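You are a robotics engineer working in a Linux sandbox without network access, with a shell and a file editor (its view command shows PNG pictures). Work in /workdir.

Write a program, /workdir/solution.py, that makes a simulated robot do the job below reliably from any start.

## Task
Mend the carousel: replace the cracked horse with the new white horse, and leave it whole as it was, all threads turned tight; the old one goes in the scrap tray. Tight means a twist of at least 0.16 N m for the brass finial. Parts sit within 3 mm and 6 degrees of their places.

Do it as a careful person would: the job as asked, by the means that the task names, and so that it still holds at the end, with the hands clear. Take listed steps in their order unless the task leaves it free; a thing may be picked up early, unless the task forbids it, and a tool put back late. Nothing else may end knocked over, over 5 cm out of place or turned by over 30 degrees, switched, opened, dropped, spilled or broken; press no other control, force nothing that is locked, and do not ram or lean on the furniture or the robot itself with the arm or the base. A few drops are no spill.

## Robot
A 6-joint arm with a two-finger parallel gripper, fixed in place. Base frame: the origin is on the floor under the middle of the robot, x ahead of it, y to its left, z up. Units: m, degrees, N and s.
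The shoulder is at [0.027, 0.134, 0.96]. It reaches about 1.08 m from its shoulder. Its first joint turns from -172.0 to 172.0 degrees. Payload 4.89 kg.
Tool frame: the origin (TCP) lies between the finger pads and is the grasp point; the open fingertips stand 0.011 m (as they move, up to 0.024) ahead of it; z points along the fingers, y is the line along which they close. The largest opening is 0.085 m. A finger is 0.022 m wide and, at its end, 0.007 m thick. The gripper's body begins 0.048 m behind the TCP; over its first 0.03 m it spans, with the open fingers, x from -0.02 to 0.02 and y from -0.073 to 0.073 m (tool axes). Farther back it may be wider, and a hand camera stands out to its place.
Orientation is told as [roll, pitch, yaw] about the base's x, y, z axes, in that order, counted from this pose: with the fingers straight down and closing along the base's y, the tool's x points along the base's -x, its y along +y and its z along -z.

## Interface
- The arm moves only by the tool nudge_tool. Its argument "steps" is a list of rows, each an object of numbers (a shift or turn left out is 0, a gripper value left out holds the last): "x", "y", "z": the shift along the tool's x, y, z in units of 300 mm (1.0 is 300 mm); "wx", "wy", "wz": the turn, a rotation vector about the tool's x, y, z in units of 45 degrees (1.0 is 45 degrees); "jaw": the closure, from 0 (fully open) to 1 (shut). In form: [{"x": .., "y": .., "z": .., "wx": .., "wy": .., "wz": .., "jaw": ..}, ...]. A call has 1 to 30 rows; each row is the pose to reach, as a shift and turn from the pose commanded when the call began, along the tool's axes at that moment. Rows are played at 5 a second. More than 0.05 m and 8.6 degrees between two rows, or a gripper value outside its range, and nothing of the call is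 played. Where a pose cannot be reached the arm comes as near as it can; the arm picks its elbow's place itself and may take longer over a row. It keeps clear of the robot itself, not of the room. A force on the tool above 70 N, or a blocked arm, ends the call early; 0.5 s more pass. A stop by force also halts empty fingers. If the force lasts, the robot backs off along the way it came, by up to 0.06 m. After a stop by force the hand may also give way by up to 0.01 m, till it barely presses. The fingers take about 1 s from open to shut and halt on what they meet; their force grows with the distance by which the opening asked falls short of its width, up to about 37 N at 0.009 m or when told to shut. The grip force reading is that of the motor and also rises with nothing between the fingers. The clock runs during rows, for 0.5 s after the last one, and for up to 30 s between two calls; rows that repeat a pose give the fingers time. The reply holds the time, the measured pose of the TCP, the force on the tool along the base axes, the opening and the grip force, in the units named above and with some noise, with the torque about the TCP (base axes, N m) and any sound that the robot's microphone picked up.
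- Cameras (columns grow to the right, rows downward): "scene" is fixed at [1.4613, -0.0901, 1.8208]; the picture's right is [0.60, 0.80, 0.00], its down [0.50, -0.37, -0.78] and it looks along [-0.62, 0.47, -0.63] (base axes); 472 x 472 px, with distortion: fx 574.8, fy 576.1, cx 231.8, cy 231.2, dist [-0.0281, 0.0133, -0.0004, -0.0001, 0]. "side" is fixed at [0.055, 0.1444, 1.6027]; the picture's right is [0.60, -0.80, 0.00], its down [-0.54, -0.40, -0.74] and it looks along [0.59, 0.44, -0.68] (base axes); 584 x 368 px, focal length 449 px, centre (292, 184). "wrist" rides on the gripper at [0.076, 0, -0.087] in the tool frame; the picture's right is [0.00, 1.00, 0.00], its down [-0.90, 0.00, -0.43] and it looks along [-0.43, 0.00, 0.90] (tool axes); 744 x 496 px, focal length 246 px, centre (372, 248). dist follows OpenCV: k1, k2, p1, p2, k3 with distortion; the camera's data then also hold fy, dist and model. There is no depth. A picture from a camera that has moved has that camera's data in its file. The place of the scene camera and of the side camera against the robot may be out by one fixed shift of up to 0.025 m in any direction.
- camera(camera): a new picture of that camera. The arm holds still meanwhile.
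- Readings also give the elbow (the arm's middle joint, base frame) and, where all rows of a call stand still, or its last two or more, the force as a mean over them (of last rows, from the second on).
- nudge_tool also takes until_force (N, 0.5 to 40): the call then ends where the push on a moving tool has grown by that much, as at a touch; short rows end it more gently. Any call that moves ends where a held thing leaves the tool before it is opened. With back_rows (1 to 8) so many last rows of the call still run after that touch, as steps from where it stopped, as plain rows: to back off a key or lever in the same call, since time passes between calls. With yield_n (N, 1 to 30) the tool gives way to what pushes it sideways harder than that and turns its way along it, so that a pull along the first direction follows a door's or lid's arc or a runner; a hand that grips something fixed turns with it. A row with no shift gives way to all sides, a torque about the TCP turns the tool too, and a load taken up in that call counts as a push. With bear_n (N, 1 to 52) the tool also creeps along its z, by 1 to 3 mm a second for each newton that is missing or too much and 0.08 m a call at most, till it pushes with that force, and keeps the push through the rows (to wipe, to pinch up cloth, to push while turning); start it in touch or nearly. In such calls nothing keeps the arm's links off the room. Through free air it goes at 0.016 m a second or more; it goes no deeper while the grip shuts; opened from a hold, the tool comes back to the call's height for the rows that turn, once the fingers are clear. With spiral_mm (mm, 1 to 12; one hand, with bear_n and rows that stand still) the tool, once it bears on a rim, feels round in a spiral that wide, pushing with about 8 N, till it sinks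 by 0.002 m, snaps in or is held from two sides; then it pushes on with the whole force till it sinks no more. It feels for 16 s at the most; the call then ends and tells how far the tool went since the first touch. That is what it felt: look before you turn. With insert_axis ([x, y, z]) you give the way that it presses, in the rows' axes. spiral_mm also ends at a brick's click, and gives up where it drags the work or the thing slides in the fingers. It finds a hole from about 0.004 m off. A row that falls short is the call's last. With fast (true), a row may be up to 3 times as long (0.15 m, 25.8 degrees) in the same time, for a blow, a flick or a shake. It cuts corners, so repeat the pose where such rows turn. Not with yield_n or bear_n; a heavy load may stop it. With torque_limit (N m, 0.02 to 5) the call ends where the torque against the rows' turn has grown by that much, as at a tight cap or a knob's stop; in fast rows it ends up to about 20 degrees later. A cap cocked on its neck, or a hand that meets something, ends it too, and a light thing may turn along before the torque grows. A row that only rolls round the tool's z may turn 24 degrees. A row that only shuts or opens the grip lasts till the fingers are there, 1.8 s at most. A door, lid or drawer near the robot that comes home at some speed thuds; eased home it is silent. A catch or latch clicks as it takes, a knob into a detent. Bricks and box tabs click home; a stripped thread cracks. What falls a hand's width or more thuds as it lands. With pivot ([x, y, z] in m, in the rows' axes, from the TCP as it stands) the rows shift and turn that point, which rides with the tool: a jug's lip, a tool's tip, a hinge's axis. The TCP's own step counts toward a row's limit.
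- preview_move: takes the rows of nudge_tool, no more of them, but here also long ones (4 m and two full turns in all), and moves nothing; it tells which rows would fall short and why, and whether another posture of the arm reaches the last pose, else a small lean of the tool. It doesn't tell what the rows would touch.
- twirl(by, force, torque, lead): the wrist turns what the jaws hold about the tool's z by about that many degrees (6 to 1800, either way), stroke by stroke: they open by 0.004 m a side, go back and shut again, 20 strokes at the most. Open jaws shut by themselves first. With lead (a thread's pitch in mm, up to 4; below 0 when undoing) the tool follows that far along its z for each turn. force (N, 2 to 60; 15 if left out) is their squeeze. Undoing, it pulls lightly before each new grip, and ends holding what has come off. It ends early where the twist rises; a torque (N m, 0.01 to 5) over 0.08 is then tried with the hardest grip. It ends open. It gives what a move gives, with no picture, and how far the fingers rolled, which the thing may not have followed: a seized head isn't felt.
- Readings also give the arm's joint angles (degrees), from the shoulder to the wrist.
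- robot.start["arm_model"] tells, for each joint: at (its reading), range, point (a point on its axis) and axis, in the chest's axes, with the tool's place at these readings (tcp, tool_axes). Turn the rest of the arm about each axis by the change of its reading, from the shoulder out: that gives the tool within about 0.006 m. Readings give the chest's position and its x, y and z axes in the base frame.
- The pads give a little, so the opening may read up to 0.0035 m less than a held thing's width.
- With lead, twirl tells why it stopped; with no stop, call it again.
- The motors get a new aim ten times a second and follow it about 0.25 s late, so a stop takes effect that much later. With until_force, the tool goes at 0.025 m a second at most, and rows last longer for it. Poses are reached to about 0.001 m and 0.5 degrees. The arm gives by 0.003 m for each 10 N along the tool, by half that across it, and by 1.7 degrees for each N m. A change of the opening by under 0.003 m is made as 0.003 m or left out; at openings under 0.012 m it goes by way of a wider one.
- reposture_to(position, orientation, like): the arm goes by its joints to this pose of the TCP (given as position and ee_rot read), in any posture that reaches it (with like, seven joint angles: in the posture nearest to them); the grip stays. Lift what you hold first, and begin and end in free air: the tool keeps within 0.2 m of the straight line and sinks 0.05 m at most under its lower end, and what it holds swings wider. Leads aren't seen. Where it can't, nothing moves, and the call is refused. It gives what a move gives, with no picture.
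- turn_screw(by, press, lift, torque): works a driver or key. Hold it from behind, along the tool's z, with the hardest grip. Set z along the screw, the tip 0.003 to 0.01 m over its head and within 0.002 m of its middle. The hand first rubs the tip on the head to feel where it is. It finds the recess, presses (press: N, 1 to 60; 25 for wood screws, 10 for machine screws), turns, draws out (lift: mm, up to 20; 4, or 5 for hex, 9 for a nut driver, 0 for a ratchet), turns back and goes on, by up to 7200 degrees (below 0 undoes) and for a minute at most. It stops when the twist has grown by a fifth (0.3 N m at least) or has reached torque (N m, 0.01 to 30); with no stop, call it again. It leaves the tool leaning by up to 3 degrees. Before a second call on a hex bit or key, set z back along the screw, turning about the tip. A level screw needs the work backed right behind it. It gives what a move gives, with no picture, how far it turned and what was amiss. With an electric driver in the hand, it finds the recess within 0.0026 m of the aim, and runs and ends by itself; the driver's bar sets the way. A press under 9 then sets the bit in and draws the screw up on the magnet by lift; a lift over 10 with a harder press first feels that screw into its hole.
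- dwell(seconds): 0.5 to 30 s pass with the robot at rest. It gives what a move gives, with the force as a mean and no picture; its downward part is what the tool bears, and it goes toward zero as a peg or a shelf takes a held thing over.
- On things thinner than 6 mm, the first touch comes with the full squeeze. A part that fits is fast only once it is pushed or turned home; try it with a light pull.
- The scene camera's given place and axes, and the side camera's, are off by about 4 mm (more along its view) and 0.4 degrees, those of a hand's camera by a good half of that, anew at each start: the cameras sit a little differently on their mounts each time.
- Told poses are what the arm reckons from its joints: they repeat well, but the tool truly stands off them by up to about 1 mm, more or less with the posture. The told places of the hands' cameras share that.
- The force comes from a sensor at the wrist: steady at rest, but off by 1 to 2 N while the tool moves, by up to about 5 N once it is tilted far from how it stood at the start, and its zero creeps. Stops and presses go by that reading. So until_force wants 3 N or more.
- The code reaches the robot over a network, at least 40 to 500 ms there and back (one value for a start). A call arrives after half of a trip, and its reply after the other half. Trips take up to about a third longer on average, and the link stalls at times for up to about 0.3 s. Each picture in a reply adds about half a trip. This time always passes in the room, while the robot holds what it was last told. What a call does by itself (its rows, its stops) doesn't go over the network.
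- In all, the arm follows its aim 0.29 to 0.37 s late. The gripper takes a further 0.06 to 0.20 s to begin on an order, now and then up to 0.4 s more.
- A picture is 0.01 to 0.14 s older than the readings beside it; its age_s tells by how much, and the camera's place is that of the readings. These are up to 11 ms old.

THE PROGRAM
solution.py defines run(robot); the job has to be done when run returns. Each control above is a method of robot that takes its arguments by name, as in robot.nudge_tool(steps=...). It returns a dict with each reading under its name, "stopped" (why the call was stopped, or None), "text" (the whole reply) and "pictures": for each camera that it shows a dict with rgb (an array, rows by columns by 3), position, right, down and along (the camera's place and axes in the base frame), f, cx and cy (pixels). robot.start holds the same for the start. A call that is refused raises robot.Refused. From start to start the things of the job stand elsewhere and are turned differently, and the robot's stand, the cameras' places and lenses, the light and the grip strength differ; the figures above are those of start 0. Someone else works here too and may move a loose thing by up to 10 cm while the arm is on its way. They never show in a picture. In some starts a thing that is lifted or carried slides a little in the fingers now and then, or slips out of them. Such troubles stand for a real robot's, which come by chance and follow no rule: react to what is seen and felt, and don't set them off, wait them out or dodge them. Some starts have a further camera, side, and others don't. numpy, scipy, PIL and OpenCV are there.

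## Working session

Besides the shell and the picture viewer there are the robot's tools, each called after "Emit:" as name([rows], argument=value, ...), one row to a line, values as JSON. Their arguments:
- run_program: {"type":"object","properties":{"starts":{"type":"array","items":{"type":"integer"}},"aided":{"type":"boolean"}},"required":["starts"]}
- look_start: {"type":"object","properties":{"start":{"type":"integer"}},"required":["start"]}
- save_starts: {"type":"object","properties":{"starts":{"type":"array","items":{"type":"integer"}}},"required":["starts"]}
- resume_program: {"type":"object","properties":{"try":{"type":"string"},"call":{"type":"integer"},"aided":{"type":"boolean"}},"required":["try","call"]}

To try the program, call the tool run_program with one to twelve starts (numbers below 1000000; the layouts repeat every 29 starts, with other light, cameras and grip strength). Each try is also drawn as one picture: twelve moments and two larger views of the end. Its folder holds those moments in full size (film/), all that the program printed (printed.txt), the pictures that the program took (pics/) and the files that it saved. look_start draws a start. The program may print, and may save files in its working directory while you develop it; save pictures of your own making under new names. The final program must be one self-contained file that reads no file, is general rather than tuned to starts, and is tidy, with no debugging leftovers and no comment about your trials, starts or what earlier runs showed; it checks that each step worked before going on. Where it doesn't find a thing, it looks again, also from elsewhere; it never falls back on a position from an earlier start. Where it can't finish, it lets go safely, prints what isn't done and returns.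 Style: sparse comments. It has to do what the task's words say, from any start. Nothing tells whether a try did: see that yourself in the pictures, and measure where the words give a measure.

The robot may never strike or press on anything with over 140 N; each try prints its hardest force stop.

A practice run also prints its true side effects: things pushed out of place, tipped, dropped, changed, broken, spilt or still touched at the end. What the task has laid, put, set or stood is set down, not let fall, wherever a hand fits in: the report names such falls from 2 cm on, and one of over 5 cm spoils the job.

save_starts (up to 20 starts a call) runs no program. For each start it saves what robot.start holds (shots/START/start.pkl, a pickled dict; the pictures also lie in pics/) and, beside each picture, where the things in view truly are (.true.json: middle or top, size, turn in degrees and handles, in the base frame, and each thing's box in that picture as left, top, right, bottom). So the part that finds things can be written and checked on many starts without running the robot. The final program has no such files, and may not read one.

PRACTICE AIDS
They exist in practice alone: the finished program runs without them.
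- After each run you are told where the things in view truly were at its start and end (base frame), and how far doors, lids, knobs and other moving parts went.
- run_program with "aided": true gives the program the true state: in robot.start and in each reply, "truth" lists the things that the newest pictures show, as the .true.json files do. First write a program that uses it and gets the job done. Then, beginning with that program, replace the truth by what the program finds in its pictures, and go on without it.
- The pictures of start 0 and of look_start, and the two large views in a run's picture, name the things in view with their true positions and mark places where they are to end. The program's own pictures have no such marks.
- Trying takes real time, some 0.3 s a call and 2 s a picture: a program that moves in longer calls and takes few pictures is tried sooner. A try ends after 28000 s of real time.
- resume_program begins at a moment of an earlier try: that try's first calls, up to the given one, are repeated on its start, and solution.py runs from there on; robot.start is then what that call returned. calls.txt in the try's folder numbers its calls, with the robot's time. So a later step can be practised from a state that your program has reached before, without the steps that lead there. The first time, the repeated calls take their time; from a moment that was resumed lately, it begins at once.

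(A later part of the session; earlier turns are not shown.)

```bash
cd /workdir; sed -n 1,19p solution.py; sed -n 775,1160p solution.py
```

```text
"""Mend the carousel: swap the cracked horse for the new one and close it up again.

Every part is located by fitting a small 3D edge model to pictures of the hand camera.
Each step is checked by sight or touch and repeated if it did not work.
"""
from contextlib import suppress
from copy import copy
from itertools import product, takewhile

import cv2
import numpy as np
from scipy.spatial.transform import Rotation

MM = 0.001
EX, EY, EZ = np.eye(3)


# ---------------------------------------------------------------- geometry


SHOULDER = np.array([0.06, 0.0, 0.96])
ARM_SPAN, ARM_SIDE, WRIST_SIDE, WRIST_STEP, HAND_LENGTH = 0.811, 0.134, 0.127, 0.100, 0.242
ARM_NEAR, ROLL_LIMIT, FULL_OPENING = 0.355, 168.0, 0.085
DOWN = np.diag([-1.0, 1.0, -1.0])


class Trouble(Exception):
    """A step did not work out."""


class Lost(Trouble):
    """A part cannot be found or got at."""


def hand(p, yaw, tilt=0.0):
    """A tool pose: the camera looks towards yaw, and the fingers point that way by tilt."""
    return Pose(p, turned(EZ, yaw) @ turned(EY, -tilt) @ DOWN)


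def backed(tool, by):
    return Pose(tool.p - by * tool.R[:, 2], tool.R)


def outward(point):
    return bearing(point - SHOULDER)


def joints(tool):
    """The reach to spare, and the angles of the first and the last joint."""
    wrist = tool.p - HAND_LENGTH * tool.R[:, 2] - SHOULDER
    first = bearing(wrist) - np.degrees(np.arcsin(ARM_SIDE / max(gap(wrist, (0, 0)), ARM_SIDE)))
    across = heading(first + 90)
    out = unit(np.cross(tool.R[:, 2], across))
    reach = ARM_SPAN - np.linalg.norm(wrist - ARM_SIDE * across - WRIST_STEP * out)
    return reach, first, bearing((-out @ tool.R[:, 0], out @ tool.R[:, 1]))


def spare(tool):
    reach, _, last = joints(tool)
    return min(reach, (ROLL_LIMIT - abs(last)) * MM, gap(backed(tool, HAND_LENGTH).p, SHOULDER) - ARM_NEAR)


def eased(tool, margin=0.004):
    """The same pose, leaning outward as far as it takes to reach it."""
    axis = np.cross(heading(outward(tool.p)), EZ)
    for lean in range(0, 46, 2):
        pose = Pose(tool.p, turned(axis, lean) @ tool.R)
        if joints(pose)[0] > margin:
            break
    return pose


def to_state(tool):
    """Place, swing away from the vertical, and the yaw that the last joint can get to."""
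    swing = unit(np.cross(tool.R[:, 2], EZ)) * np.degrees(np.arccos(np.clip(-tool.R[2, 2], -1, 1)))
    yaw = Pose(tool.p, turned(swing, -1) @ tool.R @ DOWN).yaw
    _, first, last = joints(tool)
    return np.r_[tool.p, swing[:2], first - last + wrap(yaw - first + last)]


def from_state(state):
    return Pose(state[:3], turned(np.r_[state[3:5], 0], 1) @ turned(EZ, state[5]) @ DOWN)


def waypoints(poses, pace, swing):
    states, way = [to_state(pose) for pose in poses], []
    for a, b in zip(states, states[1:]):
        count = int(max(np.linalg.norm((b - a)[:3]) / pace, np.linalg.norm((b - a)[3:]) / swing)) + 1
        way += list(np.linspace(a, b, count + 1)[1:])
    return way


class Arm:
    """Rows count from the commanded pose, which is not told: aim estimates it from the readings."""

    def __init__(self, robot):
        self.robot, self.mount, self.balance = robot, np.zeros(6), np.ones(3)
        self.note(robot.start)

    def note(self, reply, aim=None):
        self.reply, self.width = reply, reply['width']
        self.tool = Pose(reply['position'],
                         Rotation.from_euler('xyz', reply['ee_rot'], degrees=True).as_matrix() @ DOWN)
        if aim is None or reply['stopped'] or not close(aim, self.tool, 0.004, 3):
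            self.aim, self.doubt = self.tool, 4.0
        else:
            gain = self.doubt / (1 + self.doubt)
            self.aim, self.doubt = moved(aim, gain * between(aim, self.tool)), gain + 0.1

    def play(self, moves, opening=None, **options):
        """Plays rows of shift (m) and turn (degrees) in the tool's axes. Tells if it was stopped."""
        jaw = {} if opening is None else {'jaw': 1 - opening / FULL_OPENING}
        scale = np.repeat([0.3, 45.0], 3)
        rows = [dict(zip(('x', 'y', 'z', 'wx', 'wy', 'wz'), (move / scale).tolist()), **jaw) for move in moves]
        aim = None if 'bear_n' in options else moved(self.aim, moves[-1])
        self.note(self.robot.nudge_tool(steps=rows, **options), aim)
        return bool(self.reply['stopped'])

    def follow(self, poses, pace, opening=None, **options):
        start, way = to_state(self.aim), waypoints([self.aim, *poses], pace, 7.5)
        while way:
            part = list(takewhile(lambda state: np.linalg.norm((state - start)[3:]) < 160, way[:29]))
            way, start = way[len(part):], part[-1]
            if self.play([between(self.aim, from_state(state)) for state in part + [start]], opening, **options):
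                return True
        return False

    def go(self, *poses, pace=0.04, opening=None):
        goal = eased(poses[-1], -0.002)
        if spare(goal) < -0.004 or not close(goal, poses[-1], 0.001, 7):
            raise Trouble('a pose is out of reach')
        if self.follow([*poses[:-1], goal], pace, opening):
            raise Trouble(self.reply['stopped'])
        if not close(self.tool, goal, 0.008, 6):
            raise Trouble('the arm fell short')

    def settle(self, pose):
        for _ in range(3):
            if not close(self.tool, eased(pose, -0.002), 0.0006, 0.7):
                self.go(pose, pace=0.015)

    def touch(self, pose, force=3.0, pace=0.002):
        """Moves slowly towards the pose. Tells whether something was met on the way."""
        return self.follow([pose], pace, until_force=force)

    def roll(self, degrees, advance=0.0, step=24.0, **options):
        """Turns about the tool's z; clockwise from above is positive. Tells if it was stopped."""
        count = int(abs(degrees) / step) + 1
        shares = np.minimum(np.arange(1, count + 2) / count, 1)
        return self.play(shares[:, None] * (0, 0, advance, 0, 0, degrees), **options)

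    def jaws(self, opening):
        self.play([np.zeros(6)], opening)

    def feel(self, seconds=0.5):
        """The mean force, with the arm at rest."""
        self.note(self.robot.dwell(seconds=seconds), self.aim)
        return np.array(self.reply.get('mean force', self.reply['force']))

    def look(self):
        for _ in range(3):
            self.picture = self.robot.camera(camera='wrist')['pictures']['wrist']
            if np.linalg.norm(self.tool(CAMERA_AT) - self.picture['position']) < 0.001:
                break
            self.feel()
        return View(self.picture, self.width, self.mount, self.balance)


# ---------------------------------------------------------------- the sideboard
# Obstacles are clouds of points, each the top of something that stands on the sideboard.

TALL = 0.27


def disc(point, radius, height):
    r, angle = np.meshgrid(np.linspace(0, radius, int(radius / 0.015) + 2), np.arange(0, 360, 10))
    return at_height(point, TABLE + height) + (r[..., None] * heading(angle)).reshape(-1, 3)


def slab(pose, half, rim, middle):
    steps = np.linspace(-half, half, int(half / 0.005))
    return pose([(x, y, rim if max(abs(x), abs(y)) == half else middle) for x in steps for y in steps])


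def shell(pose, balls):
    ways = np.vstack([np.eye(3), -np.eye(3)])
    return (pose(balls[:, :3])[:, None] + balls[:, None, 3:] * ways).reshape(-1, 3)


def placed(pose, balls):
    return np.c_[pose(balls[:, :3]), balls[:, 3]]


def arm_balls(tool, opening):
    """Balls that enclose the hand, the wrist and the end of the forearm; the first four are the fingertips."""
    half = opening / 2 / MM
    tips = [(x, side * (half + 3), 18, 6) for x in (-6, 6) for side in (-1, 1)]
    links = [(0, side * y, z, r) for side in (-1, 1)
             for y, z, r in ((half + 4, 0, 11), (half + 12, -20, 20), (half / 2 + 30, -60, 32))]
    body = [(0, 0, -95, 45), (78, 0, -99, 30), (-42, 0, -102, 29), (0, 0, -160, 52), (0, 0, -240, 75)]
    across = heading(joints(tool)[1] + 90)
    bend = backed(tool, HAND_LENGTH).p - WRIST_STEP * unit(np.cross(tool.R[:, 2], across))
    end = bend - WRIST_SIDE * across
    forearm = end + np.outer((0.09, 0.18, 0.27), unit(SHOULDER - end) + 0.15 * EZ)
    return np.vstack([placed(tool, MM * np.array(tips + links + body)), tagged([bend, end], 0.075),
                      tagged(forearm, 0.058)])


def tip_height(tool, opening):
    corners = [(x, side * (opening / 2 + 0.007), fingertips(opening)) for x in (-0.011, 0.011) for side in (-1, 1)]
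    return tool(corners)[:, 2].min()


def nearby(balls, obstacles):
    low, high = (balls[:, :3] - balls[:, 3:]).min(0) - 0.03, (balls[:, :2] + balls[:, 3:]).max(0) + 0.03
    return obstacles[(obstacles > low).all(1) & (obstacles[:, :2] < high).all(1)]


def clearance(balls, obstacles):
    apart = balls[:, None, :3] - nearby(balls, obstacles)
    apart[..., 2] = np.maximum(apart[..., 2], 0)
    return (np.linalg.norm(apart, axis=2) - balls[:, 3:]).min(initial=1.0)


def lift_over(balls, obstacles):
    """By how much the balls must go up, or may come down, to just touch the obstacles."""
    apart = nearby(balls - (0, 0, 1, 0), obstacles) - balls[:, None, :3]
    chord = balls[:, 3:] ** 2 - (apart[..., :2] ** 2).sum(2)
    return (apart[..., 2][chord > 0] + np.sqrt(chord[chord > 0])).max(initial=-1.0)


def ease(tool, obstacles, opening):
    """The smallest margin that the arm has in this pose: to its reach, the top and the obstacles."""
    if tool.R[2, 2] > -0.3:
        return -1.0
    balls = arm_balls(tool, opening)
    margin = min(spare(tool), spare(raised(tool, 0.04)), (balls[4:, 2] - balls[4:, 3]).min() - TABLE)
    return min(margin, clearance(balls, obstacles)) if margin > 0 else -1.0


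class Room:
    """What the pictures, taken from above the sideboard, show of its bare top."""

    def __init__(self, views, centre):
        self.chart = Chart(centre, 0.65, 0.005)
        self.blue = np.zeros(self.chart.xy.shape[:2], np.uint8)
        self.known = np.zeros_like(self.blue, bool)
        self.see(*views)
        points = self.chart.xy[self.bare > 0]
        _, size, angle = cv2.minAreaRect(points.astype(np.float32))
        away = outward(at_height(centre, 0))
        self.facing = away + wrap(angle + 90 * (size[0] > size[1]) - away, 180)
        self.depth = self.chart.xy @ heading(self.facing)[:2]
        self.front, self.back = self.depth[self.bare > 0].min(), self.depth[self.bare > 0].max()

    def see(self, *views):
        for view in views:
            self.blue |= bare_table(*self.chart.look(view, TABLE)) > 0.5
        bare = cv2.medianBlur(self.blue, 3)
        _, labels, stats, _ = cv2.connectedComponentsWithStats(cv2.dilate(bare, np.ones((7, 7))))
        if len(stats) < 2:
            raise Trouble('the sideboard is not seen')
        self.bare = bare * (labels == 1 + stats[1:, cv2.CC_STAT_AREA].argmax())

    def explain(self, point, radius):
        """What hides the top round this point is a known thing."""
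        self.known |= self.chart.distance(point) < radius

    def open(self):
        """The cells where a fallen part could lie."""
        near_bare = cv2.dilate(self.bare, np.ones((7, 7))) > 0
        return near_bare | self.known & (self.depth > self.front) & (self.depth < self.back)

    def off_wall(self, tool, balls):
        """The pose, moved out from the wall until the balls clear it."""
        towards = heading(self.facing)
        excess = (balls[:, :3] @ towards + balls[:, 3]).max() - self.back + 0.01
        return Pose(tool.p - max(excess, 0) * towards, tool.R)

    def free(self, obstacles):
        """For each cell, the radius of bare top round it."""
        bare = self.bare * (self.depth > self.front)
        cells = np.round((obstacles[:, :2] - self.chart.xy[0, 0]) / self.chart.cell).astype(int)
        bare[tuple(np.clip(cells, 0, len(bare) - 1).T[::-1])] = 0
        return cv2.distanceTransform(bare, cv2.DIST_L2, 5) * self.chart.cell

    def obstacles(self):
        """The wall, and whatever else hides the top; that is taken to be tall."""
        wall = (self.depth > self.back - 0.008) & (self.depth < self.back + 0.1)
        unknown = (self.depth > self.front + 0.015) & (self.bare == 0) & ~self.known & (self.depth <= self.back)
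        unknown = cv2.morphologyEx(np.uint8(unknown), cv2.MORPH_OPEN, np.ones((3, 3)))
        tops = np.dstack([self.chart.xy, TABLE + np.where(wall, 2.0, TALL * unknown)])[::2, ::2]
        return tops[tops[..., 2] > TABLE]


# ---------------------------------------------------------------- handling the parts

CRUISE, CARRY = 1.06, TABLE + 0.064
FINIAL_TCP, HUB_FOOT, POLE_PINCH = 0.0259, 0.0397, 0.086
SWINGS = np.array(sorted(range(-180, 180, 20), key=abs))
NUDGES = 0.0013 * np.vstack([np.zeros((2, 3)), heading(np.array([0, 180, 90, 270])),
                             1.6 * heading(np.array([45, 225, 135, 315]))])


def finial_grip(point, yaw):
    return hand(point + FINIAL_TCP * EZ, yaw)


def hub_grip(point, yaw, tilt=15):
    """The fingertips stay just above the roof."""
    pinch = point + (HUB_FOOT + 0.011 * np.sin(np.radians(abs(tilt)))) * EZ
    pinch += 0.0002 * (tilt - np.clip(tilt, -15, 15)) * heading(yaw)
    return backed(hand(pinch, yaw, tilt), fingertips(HUB_WIDTH))


def pole_grip(horse, swing, tilt):
    return backed(hand(horse(POLE_PINCH * EZ), horse.yaw + 90 + swing, tilt), 0.018)


def low_grips(pinch, yaw, width, floor):
    """Grips with the fingertips on a point just above the floor, closing across that bearing."""
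    for side, tilt in ((0, -40), (0, -55), (180, 30), (180, 42), (0, -20), (180, 0), (0, 0), (0, 30), (180, -20),
                       (180, -40)):
        tool = backed(hand(pinch, yaw + side, tilt), fingertips(width) - 0.009)
        yield raised(tool, max(floor(pinch) + 0.002 - tip_height(tool, width), 0))


def rests(part, point, attitudes, yaw):
    """Poses of the part at rest on the point: each of the attitudes, turned ever farther from the yaw."""
    return [part.resting(point, turned(EZ, yaw + swing) @ R) for R in attitudes for swing in SWINGS]


class Finial(Loose):
    width, balls, marks, middle = FINIAL_WIDTH, FINIAL_BALLS, FINIAL_MARKS, FINIAL_GRIP / 2 * EZ
    footprint, doubt, trust, askews = 0.03, 0.0025, 0.63, (0, 25, -25, 55, -55, 90)
    grip = staticmethod(finial_grip)

    def holds(self, pose, askew, floor):
        return [(tool, self.width) for tool in low_grips(pose(self.middle), pose.course + askew, self.width, floor)]

    def squeezed(self, grasp):
        return Pose(grasp.p - grasp(self.middle)[1] * EY, grasp.R)

    def lying(self):
        """Attitudes in which it stays down."""
        return [self.tipped(123), self.tipped(90)]

    def standing(self):
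        """Attitudes in which it stands, or from which it rights itself."""
        return [self.tipped(lean) for lean in (0, 15, 28, 38)]


class Canopy(Loose):
    width, balls, marks, middle = HUB_WIDTH, CANOPY_BALLS, CANOPY_MARKS, 0.02 * EZ
    footprint, grain = CANOPY_RADIUS + 0.006, 3
    grip = staticmethod(hub_grip)

    def holds(self, pose, askew, floor):
        """By the hub, by the rim from above and below, or by the hem from inside and outside."""
        rim = [backed(hand(0.055 * heading(a) + 0.0112 * EZ, a + 180 + askew, 106) @ upright(0 * EZ, side),
                      fingertips(0.013)) for a in SWINGS for side in (90, -90)]
        hem = [backed(hand(HEM * heading(a) + 0.008 * EZ, a + side, 180), fingertips(0))
               for a in SWINGS for side in (90, -90)]
        hub = [hub_grip(0 * EZ, yaw, tilt) for tilt in (15, 30, -30, 45, -45) for yaw in SWINGS]
        grips = (hub, self.width), (rim, 0.013), (hem, 0.003)
        return [(pose @ tool, width) for tools, width in grips for tool in tools
                if tip_height(pose @ tool, width + 0.014) > floor((pose @ tool).p) + 0.002]

    def lying(self):
        return [self.tipped(145)]

    def standing(self):
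        return [self.tipped(0)] + [self.tipped(lean) @ turned(EZ, roll)
                                   for lean in (52, 60) for roll in (0, 30, -30, 60, -60)]


class Horse(Loose):
    width, balls, marks, middle = POLE_WIDTH, HORSE_BALLS, HORSE_MARKS, 0.06 * EZ
    footprint, trust = 0.04, 0.57
    slides, sways, askews = (3, 6, 10, 13, 17, 21), (-10, -5, 0, 5, 10), (0, 25, -25, 45, -45)
    grip = staticmethod(finial_grip)

    def holds(self, pose, askew, floor):
        """By the top of the pole, or by the peg."""
        body = shell(pose, self.balls[(self.balls[:, 2] > 0.028) & (self.balls[:, 2] < 0.066)])
        return [(tool, self.width) for height in (0.088, 0.003)
                for tool in low_grips(pose(height * EZ), pose.course + askew, self.width, floor)
                if clearance(arm_balls(tool, self.width + 0.014), body) > 0]

    def squeezed(self, grasp):
        """The flat pads turn the pole square to them."""
        pole, pinch = grasp.R[:, 2], 0.015 * EZ
        turn = turned(unit(np.cross(EY, pole)), np.degrees(np.arcsin(pole[1])))
        return Pose(pinch, turn) @ Pose(grasp.p - pinch, grasp.R)

    def lying(self):
        """On its side if the hand allows; else so that it topples onto its side, or as it is."""
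        return [leaning(lean, side * roll) for lean, roll in ((80, 90), (90, 90), (90, 50), (90, 130))
                for side in (1, -1)] + [self.tipped(self.pose.lean)] * (self.pose.lean > 60)


class Bench:
    """The arm, the things on the sideboard, and ways to find, take and place them."""

    def __init__(self, robot):
```

```bash
cd /workdir; sed -n 1157,1480p solution.py
```

```text
class Bench:
    """The arm, the things on the sideboard, and ways to find, take and place them."""

    def __init__(self, robot):
        self.arm = Arm(robot)
        self.base = Part('carousel', base_model, base_guesses, 90)
        self.block = Part('block', block_model, block_guesses, 90)
        self.tray = Part('tray', tray_model, tray_guesses, 90, 0.45)
        self.canopy = Canopy('canopy', canopy_model, canopy_guesses, 60)
        self.finial = Finial('finial', finial_model, finial_guesses, 0.01, 0.45)
        self.old, self.new = Horse('cracked horse', horse_model), Horse('new horse', horse_model)
        self.centre = self.room = self.socket = self.held = self.grasp = self.span = None
        self.tried, self.astray = [], False

    # ---- what stands where

    def shapes(self, *without):
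        """A cloud of points for each of the carousel's upper parts, wherever it is."""
        clouds = {'column': np.vstack([disc(self.centre, 0.019, z) for z in (DECK, 0.145)]),
                  'rod': np.vstack([disc(self.centre, 0.004, z) for z in (0.145, ROD_TOP)]),
                  self.new: np.vstack([disc(self.block.pose.p, 0.03, z) for z in (0.03, 0.107)])}
        if self.socket is None:
            clouds['horses'] = np.vstack([disc(self.centre, 0.06, z) for z in (DECK, 0.142)])
        else:
            clouds.update({k: shell(socket_pose(self.base.pose, self.socket + k), HORSE_BALLS) for k in (1, 2, 3)})
        clouds.update({part: shell(part.pose, part.balls)
                       for part in (self.canopy, self.finial, self.old, self.new) if part.pose})
        return [cloud for part, cloud in clouds.items() if part not in (self.held, *without)]

    def obstacles(self, *without):
        flats = [slab(part.pose, *size) for part, size in ((self.tray, (TRAY_HALF, TRAY_TOP, TRAY_FLOOR)),
                                                           (self.block, (BLOCK_HALF, BLOCK_TOP, BLOCK_TOP)))
                 if part not in without]
        return np.vstack([self.room.obstacles(), disc(self.centre, CANOPY_RADIUS, DECK), *flats,
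                          *self.shapes(*without)])

    def floor(self, points):
        """The heights at which a thing would lie there."""
        height = DECK * (np.linalg.norm((points - self.centre)[..., :2], axis=-1) < CANOPY_RADIUS)
        for part, half, top in ((self.tray, TRAY_HALF, TRAY_FLOOR), (self.block, BLOCK_HALF, BLOCK_TOP)):
            height = np.where(np.abs(part.pose.inv()(points)[..., :2]).max(-1) < half, top, height)
        return TABLE + height

    def parking(self, part, taken=()):
        """The best free spot for a part: roomy, near the carousel and well back from the front edge."""
        obstacles, room = self.obstacles(part), self.room
        free = room.free(np.vstack([obstacles, *taken]))[::3, ::3] - part.footprint
        costs = 0.04 * room.chart.distance(self.centre) + 0.1 * np.maximum(room.front + 0.2 - room.depth, 0)
        best, spot = -1.0, None
        for xy, margin, cost in zip(room.chart.xy[::3, ::3][free > 0], free[free > 0], costs[::3, ::3][free > 0]):
            point = at_height(xy, TABLE)
            for swing in (0, 30, -30):
                if min(0.025, margin) - cost > best:
                    tool = part.grip(point, outward(point) + swing)
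                    space = min(0.025, margin, ease(tool, obstacles, part.width + 0.016))
                    if space > 0.002 and space - cost > best:
                        best, spot = space - cost, (point, outward(point) + swing)
        if spot is None:
            raise Trouble(f'there is no room for the {part.name}')
        return spot

    def parked(self, part, attitudes, taken=(), count=3):
        """Poses in those attitudes on free spots."""
        points = []
        with suppress(Trouble):
            for _ in range(count):
                points.append(self.parking(part, [*taken, *(disc(point, 0.02, 0) for point in points)])[0])
        return [pose for point in points for pose in rests(part, point, attitudes, self.room.facing + 180)]

    # ---- getting about and looking

    def travel(self, target, opening=None, height=CRUISE):
        arm, way = self.arm, []
        if gap(arm.tool.p, target.p) > 0.02 or not close(Pose(target.p, arm.tool.R), target, 1.0, 45):
            ends = [eased(raised(end, max(height - end.p[2], 0))) for end in (arm.aim, target)]
            way = ends[:1] * 2 + [from_state(state) for state in waypoints(ends, 0.04, 7.4)] + ends[1:]
        if self.room:
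            way = [self.room.off_wall(tool, arm_balls(tool, opening or arm.width)) for tool in way]
        arm.go(*way, target, opening=opening)

    def carry(self, target):
        """Takes the held part to the tool pose, no higher than what stands on the way calls for."""
        arm = self.arm
        load = placed(self.grasp, self.held.balls) + (0, 0, 0, 0.012)
        obstacles = self.obstacles()
        obstacles = obstacles[obstacles[:, 2] < TABLE + 1]
        way, heights = [], []
        for tool in [arm.aim] + [from_state(state) for state in waypoints([arm.aim, target], 0.025, 12)]:
            tool = self.room.off_wall(tool, np.vstack([arm_balls(tool, self.span), placed(tool, load)]))
            balls = np.vstack([arm_balls(tool, self.span) + (0, 0, 0, 0.003), placed(tool, load)])
            sunk = TABLE - (balls[:, 2] - balls[:, 3])[-len(load):].min()
            way.append(tool)
            heights.append(tool.p[2] + np.clip(lift_over(balls, obstacles), sunk + 0.008, sunk + ROD_TOP - 0.005))
        heights = np.array([max(heights[max(k - 1, 0):k + 2]) for k in range(len(way))])
        heights = np.minimum(np.maximum.accumulate(heights), np.maximum.accumulate(heights[::-1])[::-1])
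        heights[0], heights[-1] = max(heights[0], way[0].p[2]), max(heights[-1], way[-1].p[2])
        arm.go(*(eased(Pose(at_height(tool.p, z), tool.R)) for tool, z in zip(way, heights)), target, pace=0.03)

    def look(self):
        view = self.arm.look()
        if self.held:
            self.check_grip()
            expected = self.arm.tool @ self.grasp
            seen = self.held.in_hand(view, expected, self.arm.tool(0.02 * EZ))
            self.held.pose, self.astray = seen or expected, not seen
            self.grasp = self.arm.tool.inv() @ self.held.pose
        return view

    def overviews(self):
        away = outward(self.centre)
        for back, side, z in ((0.12, 0, 1.17), (0.12, 0.18, 1.17), (0.14, -0.18, 1.17), (0.22, 0, 1.26)):
            point = self.centre - back * heading(away) + side * heading(away + 90)
            yield eased(hand(at_height(point, z), outward(point) + 20))

    def search(self, part):
        for stance in self.overviews():
            self.travel(stance, None if self.held else FULL_OPENING)
            view = self.arm.look()
            if part.spot(view, self.centre):
                return view
        raise Lost(f'the {part.name} is not found')

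    def sight(self, part, stance, opening=None, height=CRUISE):
        """Goes to the stance that belongs to the part's place, until the part is seen to be there."""
        for _ in range(5):
            before = part.pose
            self.travel(stance(), opening, height)
            view = self.look()
            if not part.spot(view):
                self.search(part)
            elif gap(part.pose.p, before.p) < 0.008 and abs(wrap(part.pose.yaw - before.yaw)) < 10:
                return view
        raise Trouble(f'the {part.name} does not stay put')

    def close_ups(self, part, point):
        """Pictures of the point from three sides, with the other parts blanked out."""
        others, obstacles, chosen, views = self.obstacles(part), self.obstacles(), [], []

        def blocked(stance):
            return clearance(tagged(np.linspace(stance(CAMERA_AT), point + 0.015 * EZ, 20)[:-2], 0.006), others) < 0

        stances = [backed(hand(point, outward(point) + swing, tilt), distance + 0.04 * part.grain)
                   for distance in (0.07, 0.15, 0.24) for tilt in (10, 30, -10, 45) for swing in SWINGS[:-3]]
        stances = sorted((tool for tool in stances if ease(tool, obstacles, 0.045) > 0.012), key=blocked)
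        for alike, stance in product((0.9, 0.96, 0.99), stances):
            side = unit(stance(CAMERA_AT) - point)
            if len(chosen) < 3 and all(side @ unit(other(CAMERA_AT) - point) < alike for other in chosen):
                chosen.append(stance)
        for stance in sorted(chosen, key=lambda tool: abs(to_state(tool)[5] - to_state(self.arm.tool)[5])):
            self.travel(stance, 0.045)
            views.append(self.look())
            for cloud in self.shapes(part) if part is not self.canopy else ():
                views[-1].hide(cloud)
        return views

    def locate(self, part):
        """Finds a part wherever and however it has come to rest."""
        along, back = heading(self.room.facing + 90), heading(self.room.facing)
        middle = self.centre + ((self.room.front + self.room.back) / 2 - self.centre @ back) * back
        places = [part.pose(part.middle)] + [middle + side * along + depth * back for side, depth in (
            (0.16, 0.1), (0.12, -0.12), (-0.16, -0.08), (-0.1, 0.14), (0.4, 0.08), (0.4, -0.12), (-0.4, -0.12))]
        visited = []
        while places and len(visited) < 14:
            here = at_height(places.pop(0), TABLE + 0.01)
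            visited.append(here)
            views = self.close_ups(part, here)
            found = part.sightings(views, here, self.room, self.floor) if len(views) > 1 else []
            if found and found[0].support > 0.35 + 3 * gap(found[0](part.middle), here) / part.grain:
                part.adopt(found[0])
                return
            hints = [pose(part.middle) for pose in found if pose.support > 0.2]
            places[:0] = [hint for hint in hints if min(gap(hint, place) for place in visited) > 0.015][:1]
        raise Lost(f'the {part.name} is not found')

    # ---- holding

    def check_grip(self):
        if self.arm.width < 0.4 * self.span:
            part, self.held = self.held, None
            part.pose, part.fallen = self.arm.tool @ self.grasp, True
            if part is not self.canopy:
                part.pose = upright(at_height(part.pose(part.middle), TABLE))
            raise Trouble(f'the {part.name} is not in the fingers')

    def grip(self, part, tool, span=None):
        """Closes on the part. Without a span it is the usual grip, whose width is checked."""
        arm = self.arm
        arm.settle(backed(tool, 0.03))
        if arm.touch(tool, 4.0, 0.005):
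            arm.go(backed(tool, 0.03))
            raise Trouble(f'the fingers met something on their way to the {part.name}')
        arm.settle(tool)
        arm.jaws(0.0)
        self.held, self.span, self.astray = part, span or part.width, False
        self.grasp = part.squeezed(arm.tool.inv() @ part.pose)
        self.check_grip()
        if not span and abs(arm.width - part.width) > 0.0028:
            part.fallen = True
            self.release()
            raise Trouble(f'the {part.name} is not gripped properly')

    def release(self):
        arm, part = self.arm, self.held
        part.pose, self.held = arm.tool @ self.grasp, None
        arm.jaws(max(arm.width, self.span) + 0.014)
        arm.go(eased(backed(arm.tool, 0.03 if self.span == part.width else 0.06)), pace=0.015)

    def tool_for(self, place):
        return place @ self.grasp.inv()

    def plan(self, part, pose, goals, askew=0, least=0.002):
        """A grip and its span with which the part, lying in that pose, can be taken to one of the goals."""
        obstacles = self.obstacles(part)
        holds = [(part.squeezed(tool.inv() @ pose).inv(), tool, span)
                 for tool, span in part.holds(pose, askew, self.floor)
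                 if ease(tool, obstacles, span + 0.014) > least
                 and ease(backed(tool, 0.03), obstacles, span + 0.014) > max(least, 0)
                 and not any(close(tool, other, 0.004, 10) for other in self.tried)]
        return next(((tool, span) for goal, (hold, tool, span) in product(goals, holds)
                     if ease(goal @ hold, obstacles, span + 0.014) > 0.007), None)

    def stops(self, part, goals):
        """Ways to lay the part down from which it can be taken to one of the goals."""
        return (stop for stop in self.parked(part, part.lying()) if self.plan(part, stop, goals))

    def pick_up(self, part, goals):
        hold = self.plan(part, part.pose, goals)
        if not hold:
            choices = goals + list(self.stops(part, goals)), self.parked(part, part.lying(), count=8)
            plans = (self.plan(part, part.pose, aims, askew, least)
                     for least, aims, askew in product((0.002, -0.006), choices, part.askews))
            hold = next(filter(None, plans), None)
        if not hold:
            raise Lost(f'the {part.name} lies where the fingers cannot get at it')
        tool, span = hold
        self.tried.append(tool)
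        self.travel(backed(tool, 0.03), span + 0.014)
        self.grip(part, tool, span)
        self.arm.go(raised(self.arm.tool, 0.012), pace=0.006)
        self.tried.pop()

    def reachable(self, goals):
        """The first goal at which the held part can be set down, or else a stop on the way there, or any spot."""
        part, obstacles = self.held, self.obstacles()

        def choices():
            yield from goals
            yield from self.stops(part, goals)
            yield from self.parked(part, part.lying(), count=8)

        for goal in choices():
            if ease(self.tool_for(goal), obstacles, self.span + 0.014) > 0.003:
                return goal
        raise Trouble(f'there is no way to set the {part.name} down')

    def lay(self, goal):
        """Sets the held part down; the fingertips stay off the floor."""
        arm = self.arm
        self.carry(self.tool_for(raised(goal, 0.025)))
        self.look()
        tool = self.tool_for(goal)
        leeway = tip_height(tool, self.span + 0.014) - self.floor(tool.p) - 0.002
        arm.go(raised(tool, 0.014), pace=0.02)
        if not arm.touch(raised(tool, -min(leeway, 0.014))) and leeway > 0.014 and goal.lean < 10:
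            raise Trouble(f'the {self.held.name} found nothing to rest on')
        self.check_grip()
        self.release()

    def stand(self, part, taken=()):
        """Sees to it that the finial or the canopy stands free on the sideboard; gives the yaw to take it with."""
        part.fallen = True
        for _ in range(6):
            if not self.held:
                self.locate(part)
                pose, obstacles = part.pose, self.obstacles(part)
                for yaw in outward(pose.p) + np.array([0, 30, -30]):
                    if pose.lean < 12 / part.grain and pose.p[2] < TABLE + 0.003 \
                            and ease(part.grip(pose.p, yaw), obstacles, 0.045) > 0.002:
                        part.pose, part.fallen = upright(at_height(pose.p, TABLE), pose.yaw), False
                        return yaw
            goals = self.parked(part, part.standing(), taken)
            if not self.held:
                self.pick_up(part, goals)
            self.lay(self.reachable(goals))
        raise Lost(f'the {part.name} does not stand up')

    def seat(self, place, depth, holder):
        """Lowers the held part by depth into place(), feeling round where it lands on the rim."""
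        arm, part = self.arm, self.held
        for nudge in NUDGES:
            arm.settle(raised(self.tool_for(Pose(place().p + nudge, place().R)), depth + 0.003))
            rest = arm.feel()
            for _ in range(4):
                arm.touch(raised(self.tool_for(Pose(place().p + nudge, place().R)), -0.004))
                push = at_height(arm.feel() - rest, 0)
                self.check_grip()
                if (arm.tool @ self.grasp).p[2] > place().p[2] + 0.0015:
                    self.look()
                left = (arm.tool @ self.grasp).p[2] - place().p[2]
                if left < (0.0015 if depth < 0.02 else 0.003):
                    return
                if left > depth - 0.003:
                    break
                nudge = nudge + 0.0005 * unit(push)
                arm.go(raised(self.tool_for(Pose(place().p + nudge, place().R)), left + 0.001), pace=0.005)
            arm.go(raised(arm.aim, depth + 0.005 - left), pace=0.01)
            holder.spot(self.look())
            if self.astray:
                raise Trouble(f'the {part.name} has shifted in the fingers')
        raise Trouble(f'the {part.name} does not go in')


# ---------------------------------------------------------------- the job

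STROKE, ATTEMPTS = 236.0, 5
TIGHT, FIRM = 0.16, 0.23
STROKE_RISE = PITCH * STROKE / 360


class Job(Bench):
    def __init__(self, robot):
        super().__init__(robot)
        self.rise, self.threaded = 0.0, True
        self.pulled = self.scrapped = False
```

```bash
cd /workdir; sed -n 1476,1971p solution.py
```

```text
class Job(Bench):
    def __init__(self, robot):
        super().__init__(robot)
        self.rise, self.threaded = 0.0, True
        self.pulled = self.scrapped = False
        self.sweep = self.canopy_yaw = None

    def survey(self):
        """Finds everything, and calibrates the hand camera on the canopy."""
        arm, canopy = self.arm, self.canopy
        canopy.height_slack = 0.006
        chart = Chart((0, 0), 1.0, 0.006)
        maps = [np.abs(stripe_map(chart, View(picture), TABLE + CANOPY_SEAT)).astype(np.float32)
                for picture in arm.robot.start['pictures'].values()]
        for cell in chart.peaks(sum(cv2.dilate(m, np.ones((9, 9))) + 0.3 * m for m in maps), 0.2, 0.0):
            self.centre = at_height(chart.xy[cell], TABLE)
            with suppress(Trouble):
                first = self.search(canopy)
                break
        else:
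            raise Trouble('the carousel is not found')
        gains = CREAM / np.median(first.colours(canopy.pose(CREAM_STRIPES))[0], 0)
        first.rgb *= gains
        arm.balance *= gains
        facing = Room([first], canopy.pose.p).facing
        views = [self.sight(canopy, lambda: hand(canopy.pose.p + 0.1 * EZ - 0.08 * heading(facing), facing, 25), 0.045)]
        high = min(facing + STROKE / 2, joints(finial_grip(canopy.pose.p, facing))[1] + ROLL_LIMIT - 8)
        self.sweep = high - STROKE, high
        for yaw in np.linspace(high, high - STROKE, 3):
            views.append(self.sight(canopy, lambda: self.over_finial(yaw)))
        self.calibrate([first] + views)
        self.centre = at_height(canopy.pose.p, TABLE)
        self.room = Room(views[1:], self.centre)
        self.room.see(first, views[0])
        for part in (self.tray, self.block):
            if not any(part.spot(view, self.centre) for view in [first] + views):
                self.search(part)
        for point, radius in ((self.centre, 0.13), (self.tray.pose.p, 0.15), (self.block.pose.p, 0.1)):
            self.room.explain(point, radius)

    def calibrate(self, views):
        """Corrects the camera's mount so that all views show the canopy in one place."""
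        canopy = self.canopy
        guess = upright(at_height(canopy.pose.p, TABLE + CANOPY_SEAT), canopy.pose.yaw)
        pose = fit(canopy_model, views, guess, (0.005, 0.005, 0.001, 0, 3), (16, 12, 9, 6, 4, 3, 2, 2),
                   np.r_[[0.003] * 3, np.radians([0.4] * 3)])
        if not all((seen := canopy.match(view, pose)) and gap(seen.p, pose.p) < 0.002 for view in views):
            self.arm.mount[:] = 0
            raise Trouble('the views of the canopy do not agree')
        canopy.pose, canopy.height_slack = pose, Part.height_slack

    # ---- the finial

    def over_finial(self, yaw):
        return finial_grip(self.canopy.pose((0, 0, HUB_TOP + 0.03)), yaw)

    def grip_on_rod(self, yaw):
        """Grips the finial if it is seen on the rod, and tells whether it was."""
        view = self.sight(self.canopy, lambda: self.over_finial(yaw), 0.045)
        self.centre = at_height(self.canopy.pose.p, TABLE)
        self.tray.spot(view)
        self.block.spot(view)
        pose = upright(self.canopy.pose((0, 0, HUB_TOP + self.rise)))
        if not self.threaded and gold(view.colours(pose(FINIAL_MARKS[GOLD][:, :3]))[0]).mean() < 0.55:
            self.finial.fallen = True
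            return False
        self.finial.pose, self.finial.fallen = pose, False
        self.grip(self.finial, finial_grip(pose.p, yaw))
        return True

    def regrip(self, yaw, opening):
        """Opens, goes round to that yaw on the carousel's axis, and closes to the opening."""
        arm = self.arm
        arm.jaws(FINIAL_WIDTH + 0.009)
        arm.roll(to_state(arm.aim)[5] - yaw)
        seen = self.canopy.match(arm.look(), self.canopy.pose)
        if seen and gap(seen.p, self.canopy.pose.p) > 0.0015:
            self.canopy.pose = seen
        self.finial.pose = upright(self.canopy.pose((0, 0, HUB_TOP + self.rise)))
        arm.settle(finial_grip(self.finial.pose.p, yaw))
        arm.jaws(opening)
        self.grasp = self.finial.squeezed(arm.tool.inv() @ self.finial.pose)
        self.check_grip()

    def pull_test(self, force):
        """Tells whether the thread holds the finial; if not, it is lifted off the rod."""
        arm = self.arm
        low = arm.tool.p[2]
        arm.touch(raised(arm.aim, 0.008), force)
        self.check_grip()
        self.threaded = arm.tool.p[2] < low + 0.0015
        if not self.threaded:
            arm.go(Pose(at_height(arm.aim.p, low + 0.012), arm.aim.R), pace=0.004)
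        return self.threaded

    def canopy_room(self):
        """The spot that is kept free for the canopy while that is still to come off."""
        due = self.canopy.pose.p[2] > TABLE + 0.05 and not self.pulled
        return [disc(self.parking(self.canopy)[0], CANOPY_RADIUS, 0)] if due else []

    def retrieve_finial(self):
        if self.finial.fallen:
            self.stand(self.finial, self.canopy_room())

    def unscrew(self):
        for _ in range(16):
            if self.threaded:
                self.rise = min(self.rise + STROKE_RISE, THREAD)
                share = 1.0 if self.rise < THREAD else 0.5
                self.arm.roll(-share * STROKE, -share * STROKE_RISE)
            if self.rise == THREAD and not self.pull_test(3.0):
                return
            self.regrip(self.sweep[0], 0.0)
        raise Trouble('the finial does not come off')

    def remove_finial(self):
        finial = self.finial
        point, yaw = self.parking(finial, self.canopy_room())
        if not self.held:
            if not self.grip_on_rod(self.sweep[0]):
                return
            self.unscrew()
        self.look()
        self.lay(upright(point, finial.pose.yaw + yaw - to_state(self.arm.tool)[5]))
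        finial.fallen = not finial.spot(self.look())

    def take_finial(self):
        finial = self.finial
        yaw = self.stand(finial)

        def grip():
            tool = finial_grip(finial.pose.p, yaw)
            if ease(tool, self.obstacles(finial), 0.045) < -0.002:
                raise Trouble('the finial stands in an awkward place')
            return tool

        self.sight(finial, lambda: backed(grip(), 0.03), 0.045)
        self.grip(finial, grip())
        self.arm.go(raised(self.arm.aim, 0.012), pace=0.006)

    def over_rod(self):
        canopy = self.canopy
        for _ in range(4):
            self.centre = at_height(canopy.pose.p, TABLE)
            self.carry(finial_grip(self.centre + (ROD_TOP + 0.012) * EZ, self.sweep[1] - STROKE / 2))
            if not canopy.spot(self.look()):
                self.search(canopy)
            elif gap(self.centre, canopy.pose.p) < 0.008:
                return
        raise Trouble('the canopy does not stay put')

    def start_thread(self):
        """The fingers keep hold of the finial until its thread has caught."""
        arm = self.arm
        for nudge in NUDGES:
            self.over_rod()
            tip = at_height(self.canopy.pose.p + nudge, TABLE + ROD_TOP)
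            above = self.tool_for(upright(tip + 0.01 * EZ, self.finial.pose.yaw))
            arm.settle(above)
            arm.touch(raised(above, -0.019))
            self.check_grip()
            arm.roll(STROKE / 2, step=12.0, bear_n=3.0)
            if self.pull_test(5.0):
                self.rise = THREAD - STROKE_RISE / 2
                return
        raise Trouble('the thread does not catch')

    def screw_on(self):
        arm, finial = self.arm, self.finial
        if self.held:
            ready = not finial.fallen and abs(arm.width - FINIAL_WIDTH) < 0.0028 and finial.pose.lean < 8
        else:
            ready = gap(finial.pose.p, self.canopy.pose.p) < 0.03 and self.grip_on_rod(self.room.facing)
        if not ready:
            self.take_finial()
        if not self.threaded:
            self.start_thread()
        for _ in range(16):
            self.regrip(self.sweep[1], FINIAL_WIDTH - 0.0035)
            slow = self.rise < STROKE_RISE + 0.7 * PITCH
            stopped = arm.roll(STROKE, min(STROKE_RISE, self.rise), 9.0 if slow else 24.0, torque_limit=0.08)
            self.rise = max(self.rise - PITCH * (self.sweep[1] - to_state(arm.tool)[5]) / 360, 0.0)
            if stopped and slow:
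                break
        self.rise = 0.0
        self.tighten()
        self.release()

    def tighten(self):
        """Turns on by small steps with the hardest grip; the twist is read after each, at rest."""
        arm, twist = self.arm, 0.0
        arm.jaws(FINIAL_WIDTH + 0.009)
        idle = arm.reply['torque'][2]
        self.regrip(self.room.facing, 0.0)
        for _ in range(24):
            arm.roll(4.0)
            twist = max(twist, arm.reply['torque'][2] - idle)
            if twist >= FIRM:
                return
        if twist < TIGHT + 0.02:
            raise Trouble('the finial does not get tight')

    # ---- the canopy

    def take_canopy(self):
        canopy = self.canopy

        def grip():
            grips = [hub_grip(canopy.pose.p, outward(canopy.pose.p) + swing) for swing in (0, 30, -30, 60, -60)]
            obstacles = self.obstacles(canopy, 'rod')
            best = max(grips, key=lambda tool: min(ease(tool, obstacles, 0.045), 0.005))
            if canopy.pose.p[2] < TABLE + 0.05 and ease(best, obstacles, 0.045) < 0:
                canopy.fallen = True
                raise Trouble('the canopy stands in an awkward place')
            return best

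        view = self.search(canopy)
        self.tray.spot(view)
        self.block.spot(view)
        self.sight(canopy, lambda: backed(grip(), 0.035), 0.045)
        on_column = canopy.pose.p[2] > TABLE + 0.05
        if on_column:
            self.centre, self.canopy_yaw = at_height(canopy.pose.p, TABLE), self.canopy_yaw or canopy.pose.yaw
        self.grip(canopy, grip())
        self.arm.go(raised(self.arm.aim, ROD_TOP - CANOPY_SEAT + 0.008 if on_column else 0.02), pace=0.01)

    def canopy_sits(self):
        """Looks whether the canopy is on its column."""
        canopy, seat = self.canopy, upright(self.centre + CANOPY_SEAT * EZ, self.canopy.pose.yaw)
        if canopy.fallen:
            self.travel(next(self.overviews()))
        before, canopy.pose = canopy.pose, seat
        sits = canopy.spot(self.look()) and close(upright(canopy.pose.p), upright(seat.p), 0.005, 1)
        canopy.pose, canopy.fallen = canopy.pose if sits else before, not sits
        return sits

    def remove_canopy(self):
        canopy = self.canopy
        if not canopy.fallen or not self.held and self.canopy_sits():
            point, yaw = self.parking(canopy)
            if not self.held:
                self.take_canopy()
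            self.look()
            self.lay(upright(point, canopy.pose.yaw + yaw - to_state(self.arm.tool)[5]))
            canopy.fallen = not canopy.spot(self.look())
        if canopy.fallen:
            self.stand(canopy)

    def close_canopy(self):
        canopy = self.canopy
        if canopy.fallen:
            if not self.held and self.canopy_sits():
                return
            self.stand(canopy)
        if not self.held:
            self.take_canopy()
        self.look()

        def above(yaw):
            return self.tool_for(upright(self.base.pose((ROD_TOP + 0.01) * EZ), yaw))

        # As it was if the arm can do that; else turned on by whole stripes.
        turn = max(self.canopy_yaw + 60 * np.array([0, 1, -1, 2, -2, 3]), key=lambda yaw: (
            abs(wrap(to_state(above(yaw))[5] - outward(self.centre))) < 80, min(spare(above(yaw)), 0.003)))
        self.carry(above(turn))
        self.look()
        self.seat(lambda: upright(self.base.pose(CANOPY_SEAT * EZ), turn), ROD_TOP - CANOPY_SEAT - CANOPY_BORE,
                  self.base)
        self.release()
        self.centre = at_height(self.base.pose.p, TABLE)
        if not self.canopy_sits():
            raise Trouble('the canopy does not sit on its column')

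    # ---- the horses

    def place(self):
        return socket_pose(self.base.pose, self.socket)

    def find_cracked(self):
        base, facing = self.base, self.room.facing
        for swing in (0, 50, -50):
            self.travel(hand(at_height(self.centre - 0.07 * heading(facing + swing), 1.04), facing + swing, 20), 0.02)
            view = self.look()
            if not base.spot(view, self.centre):
                view = self.search(base)
            self.centre = at_height(base.pose.p, TABLE)
            tans = [tanness(view, socket_pose(base.pose, k)) for k in range(4)]
            if max(tans) > 0.3:
                self.socket = int(np.argmax(tans))
                self.old.pose = self.place()
                return
        raise Trouble('no horse looks cracked')

    def in_socket(self, horse):
        """Looks at the socket from close by, and tells whether that horse stands in it."""
        view = self.sight(self.base, lambda: backed(pole_grip(self.place(), 0, 35), 0.035), 0.018)
        self.centre = at_height(self.base.pose.p, TABLE)
        found = horse.match(view, self.place(), 1.5)
        tan = tanness(view, self.place()) * (1 if horse is self.old else -1)
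        if found and tan > 0.2 and horse_likeness(view, found) > 0.5 and close(found, self.place(), 0.003, 8):
            horse.pose = found
            return True
        return False

    def gate(self, towards):
        """A pose beside the socket by which a horse gets in or out without passing over the others."""
        steps = ((0.07, -0.01), (-0.07, -0.01), (0.045, -0.035), (-0.045, -0.035), (0, -0.05))
        return min((self.place() @ upright((x, y, CARRY - TABLE - DECK)) for x, y in steps),
                   key=lambda pose: gap(pose.p, towards))

    def beds(self):
        old = self.old
        yaw = old.pose.course if old.pose.lean > 45 else to_state(self.arm.tool)[5]
        return rests(old, self.tray.pose(TRAY_FLOOR * EZ), old.lying(), yaw)

    def take_old(self):
        """Takes the cracked horse from its socket, or from wherever it has fallen."""
        arm, old = self.arm, self.old
        if gap(old.pose.p, self.place().p) < 0.03 and self.in_socket(old):
            self.grip(old, pole_grip(old.pose, 0, 35))
            self.pulled = True
            arm.go(raised(arm.aim, CARRY - old.pose.p[2]), pace=0.006)
            self.look()
            arm.go(raised(arm.aim, CARRY - old.pose.p[2]), self.tool_for(self.gate(self.tray.pose.p)), pace=0.03)
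        elif self.pulled:
            self.scrapped = False
            self.locate(old)
            self.scrapped = self.in_tray(old.pose)
            self.pick_up(old, self.beds())
        else:
            raise Trouble('the cracked horse is not seen in its socket')

    def scrap_old(self):
        old, tray = self.old, self.tray
        if not self.held:
            self.take_old()
        for _ in range(4):
            before, carried = tray.pose, self.arm.tool @ self.grasp
            self.carry(self.tool_for(old.resting(at_height(tray.pose.p, TABLE + TRAY_TOP + 0.013), carried.R)))
            if not tray.spot(self.look()):
                self.search(tray)
            elif gap(before.p, tray.pose.p) < 0.01:
                break
        self.lay(self.reachable(self.beds()))
        self.locate(old)
        self.scrapped = self.in_tray(old.pose)
        if not self.scrapped:
            raise Trouble('the cracked horse does not lie in the tray')

    def in_tray(self, horse):
        balls = placed(self.tray.pose.inv() @ horse, HORSE_BALLS)
        return np.abs(balls[:, :2]).max() < TRAY_HALF and (balls[:, 2] - balls[:, 3]).min() < TRAY_FLOOR + 0.005

    def on_block(self, view):
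        """The new horse's pose in the block's axes, if it is seen there; its peg goes in four ways."""
        block = self.block.pose
        matches = (self.new.match(view, block @ upright(BLOCK_SEAT * EZ, 90 * k), 1.5) for k in range(4))
        best = max(filter(None, matches), key=lambda pose: pose.support, default=None)
        return best and block.inv() @ best

    def new_grip(self, horse):
        """The grip on the pole that leaves the most room, both at the block and at the socket."""
        obstacles = self.obstacles(self.new)

        def margin(choice):
            here, there = (pole_grip(pose, *choice) for pose in (horse, self.place()))
            return min(0.012, ease(here, obstacles, 0.02), spare(there), spare(raised(there, 0.03)))

        choices = ((swing, tilt) for tilt in (25, 35, 10) for swing in (0, -15, 15, -30, 30, -45, 45))
        return pole_grip(horse, *max(choices, key=margin))

    def take_new(self):
        """Takes the new horse off its block. Tells whether it stood there."""
        new, block = self.new, self.block

        def aloof(swing):
            away = outward(block.pose.p)
            return eased(hand(at_height(block.pose.p - 0.06 * heading(away), 1.02), away + swing, 15))

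        views = (self.sight(block, lambda: aloof(swing), 0.018) for swing in (20, 65))
        stand = next(filter(None, map(self.on_block, views)), None)
        for _ in range(3):
            if not stand:
                break
            view = self.sight(block, lambda: backed(self.new_grip(block.pose @ stand), 0.035), height=0.99)
            before, stand = stand, self.on_block(view)
            if stand and close(stand, before, 0.005, 15) and horse_likeness(view, block.pose @ stand) > 0.4:
                new.pose = block.pose @ stand
                self.grip(new, self.new_grip(new.pose))
                self.arm.go(raised(self.arm.aim, 0.02), pace=0.006)
                return True
        return False

    def stand_new(self):
        """Puts the new horse back on its block after a fall, or else where it can be gripped for that."""
        new, block = self.new, self.block
        if not self.held:
            new.pose = new.pose or block.pose
            self.locate(new)
        yaws = sorted(block.pose.yaw + 90 * np.arange(4), key=lambda yaw: abs(wrap(yaw + 90 - outward(block.pose.p))))
        goals = [upright(block.pose(BLOCK_SEAT * EZ), yaw) for yaw in yaws]
        if not self.held:
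            self.pick_up(new, goals)
        goal = self.reachable([] if self.astray else goals)
        if goal.lean > 1:
            self.lay(goal)
            return
        stand = block.pose.inv() @ goal
        self.carry(self.tool_for(raised(goal, 0.03)))
        block.spot(self.look())
        self.seat(lambda: block.pose @ stand, PEG, block)
        self.release()

    def fit_new(self):
        arm, new, base = self.arm, self.new, self.base
        for _ in range(6):
            if self.held and self.fit_to_seat() or not self.held and self.take_new():
                break
            if not self.held and new.pose and gap(new.pose.p, self.place().p) < 0.03 and self.in_socket(new):
                return
            self.stand_new()
        else:
            raise Trouble('the new horse cannot be taken')
        base.spot(self.look())
        for _ in range(3):
            self.centre = at_height(base.pose.p, TABLE)
            self.carry(self.tool_for(self.gate(new.pose.p)))
            if not base.spot(self.look()):
                self.search(base)
            elif gap(self.centre, base.pose.p) < 0.008:
                break
        arm.go(self.tool_for(raised(self.place(), CARRY - TABLE - DECK)), pace=0.02)
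        base.spot(self.look())
        self.seat(self.place, PEG, base)
        self.release()
        if not self.in_socket(new):
            raise Trouble('the new horse does not sit in its socket')

    def fit_to_seat(self):
        """Tells whether the horse is held so that the hand stays outside the carousel."""
        return ease(self.tool_for(self.place()), self.obstacles('column', 'rod'), 0.02) > 0.003 \
            and self.grasp.inv().R[1, 2] > 0.1 and not self.astray

    # ---- when a step has failed

    def recover(self):
        """Gets the hand into free air; it keeps what it holds, unless the thread holds that too."""
        arm = self.arm
        arm.feel(2.0)
        if self.held is self.finial and self.threaded:
            self.release()
        if not self.held:
            arm.jaws(max(arm.width, 0.02) + 0.004 * (arm.width < 0.04))
        with suppress(Trouble):
            arm.go(eased(raised(arm.aim, 0.02)), pace=0.01)
        if self.held:
            self.look()

    def finish(self):
        """Puts down what is still held, and takes the hand away."""
        part = self.held
        with suppress(Trouble):
            if part:
                attitudes = part.lying() if isinstance(part, Horse) else part.standing() + part.lying()
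                self.lay(self.reachable(self.parked(part, attitudes)))
        with suppress(Trouble):
            if self.centre is not None:
                self.travel(next(self.overviews()))


def run(robot):
    job = Job(robot)
    steps = [(job.survey, 'find the parts'), (job.remove_finial, 'take the finial off'),
             (job.retrieve_finial, 'stand the finial up'), (job.remove_canopy, 'take the canopy off'),
             (job.find_cracked, 'find the cracked horse'), (job.retrieve_finial, 'stand the finial up'),
             (job.scrap_old, 'lay the cracked horse in the tray'), (job.fit_new, 'fit the new horse'),
             (job.close_canopy, 'put the canopy back'), (job.screw_on, 'screw the finial tight')]
    failures = 0
    while steps and failures < ATTEMPTS:
        step, task = steps[0]
        try:
            step()
            steps, failures = steps[1:], 0
        except (Trouble, robot.Refused) as trouble:
            failures += 3 if isinstance(trouble, Lost) else 1
            print(f'Could not {task}: {trouble}.')
            with suppress(Trouble, robot.Refused):
                job.recover()
            can_wait = step == job.retrieve_finial or step == job.scrap_old and job.pulled
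            if failures >= 3 and can_wait and not job.held:
                steps, failures = steps[1:], 0
    with suppress(robot.Refused):
        job.finish()
    undone = [task for step, task in steps if step not in (job.retrieve_finial, job.scrap_old)]
    undone[:0] = ['lay the cracked horse in the tray'] * (not job.scrapped)
    print('Not done: ' + '; '.join(undone) + '.' if undone else 'The carousel is mended.')
```

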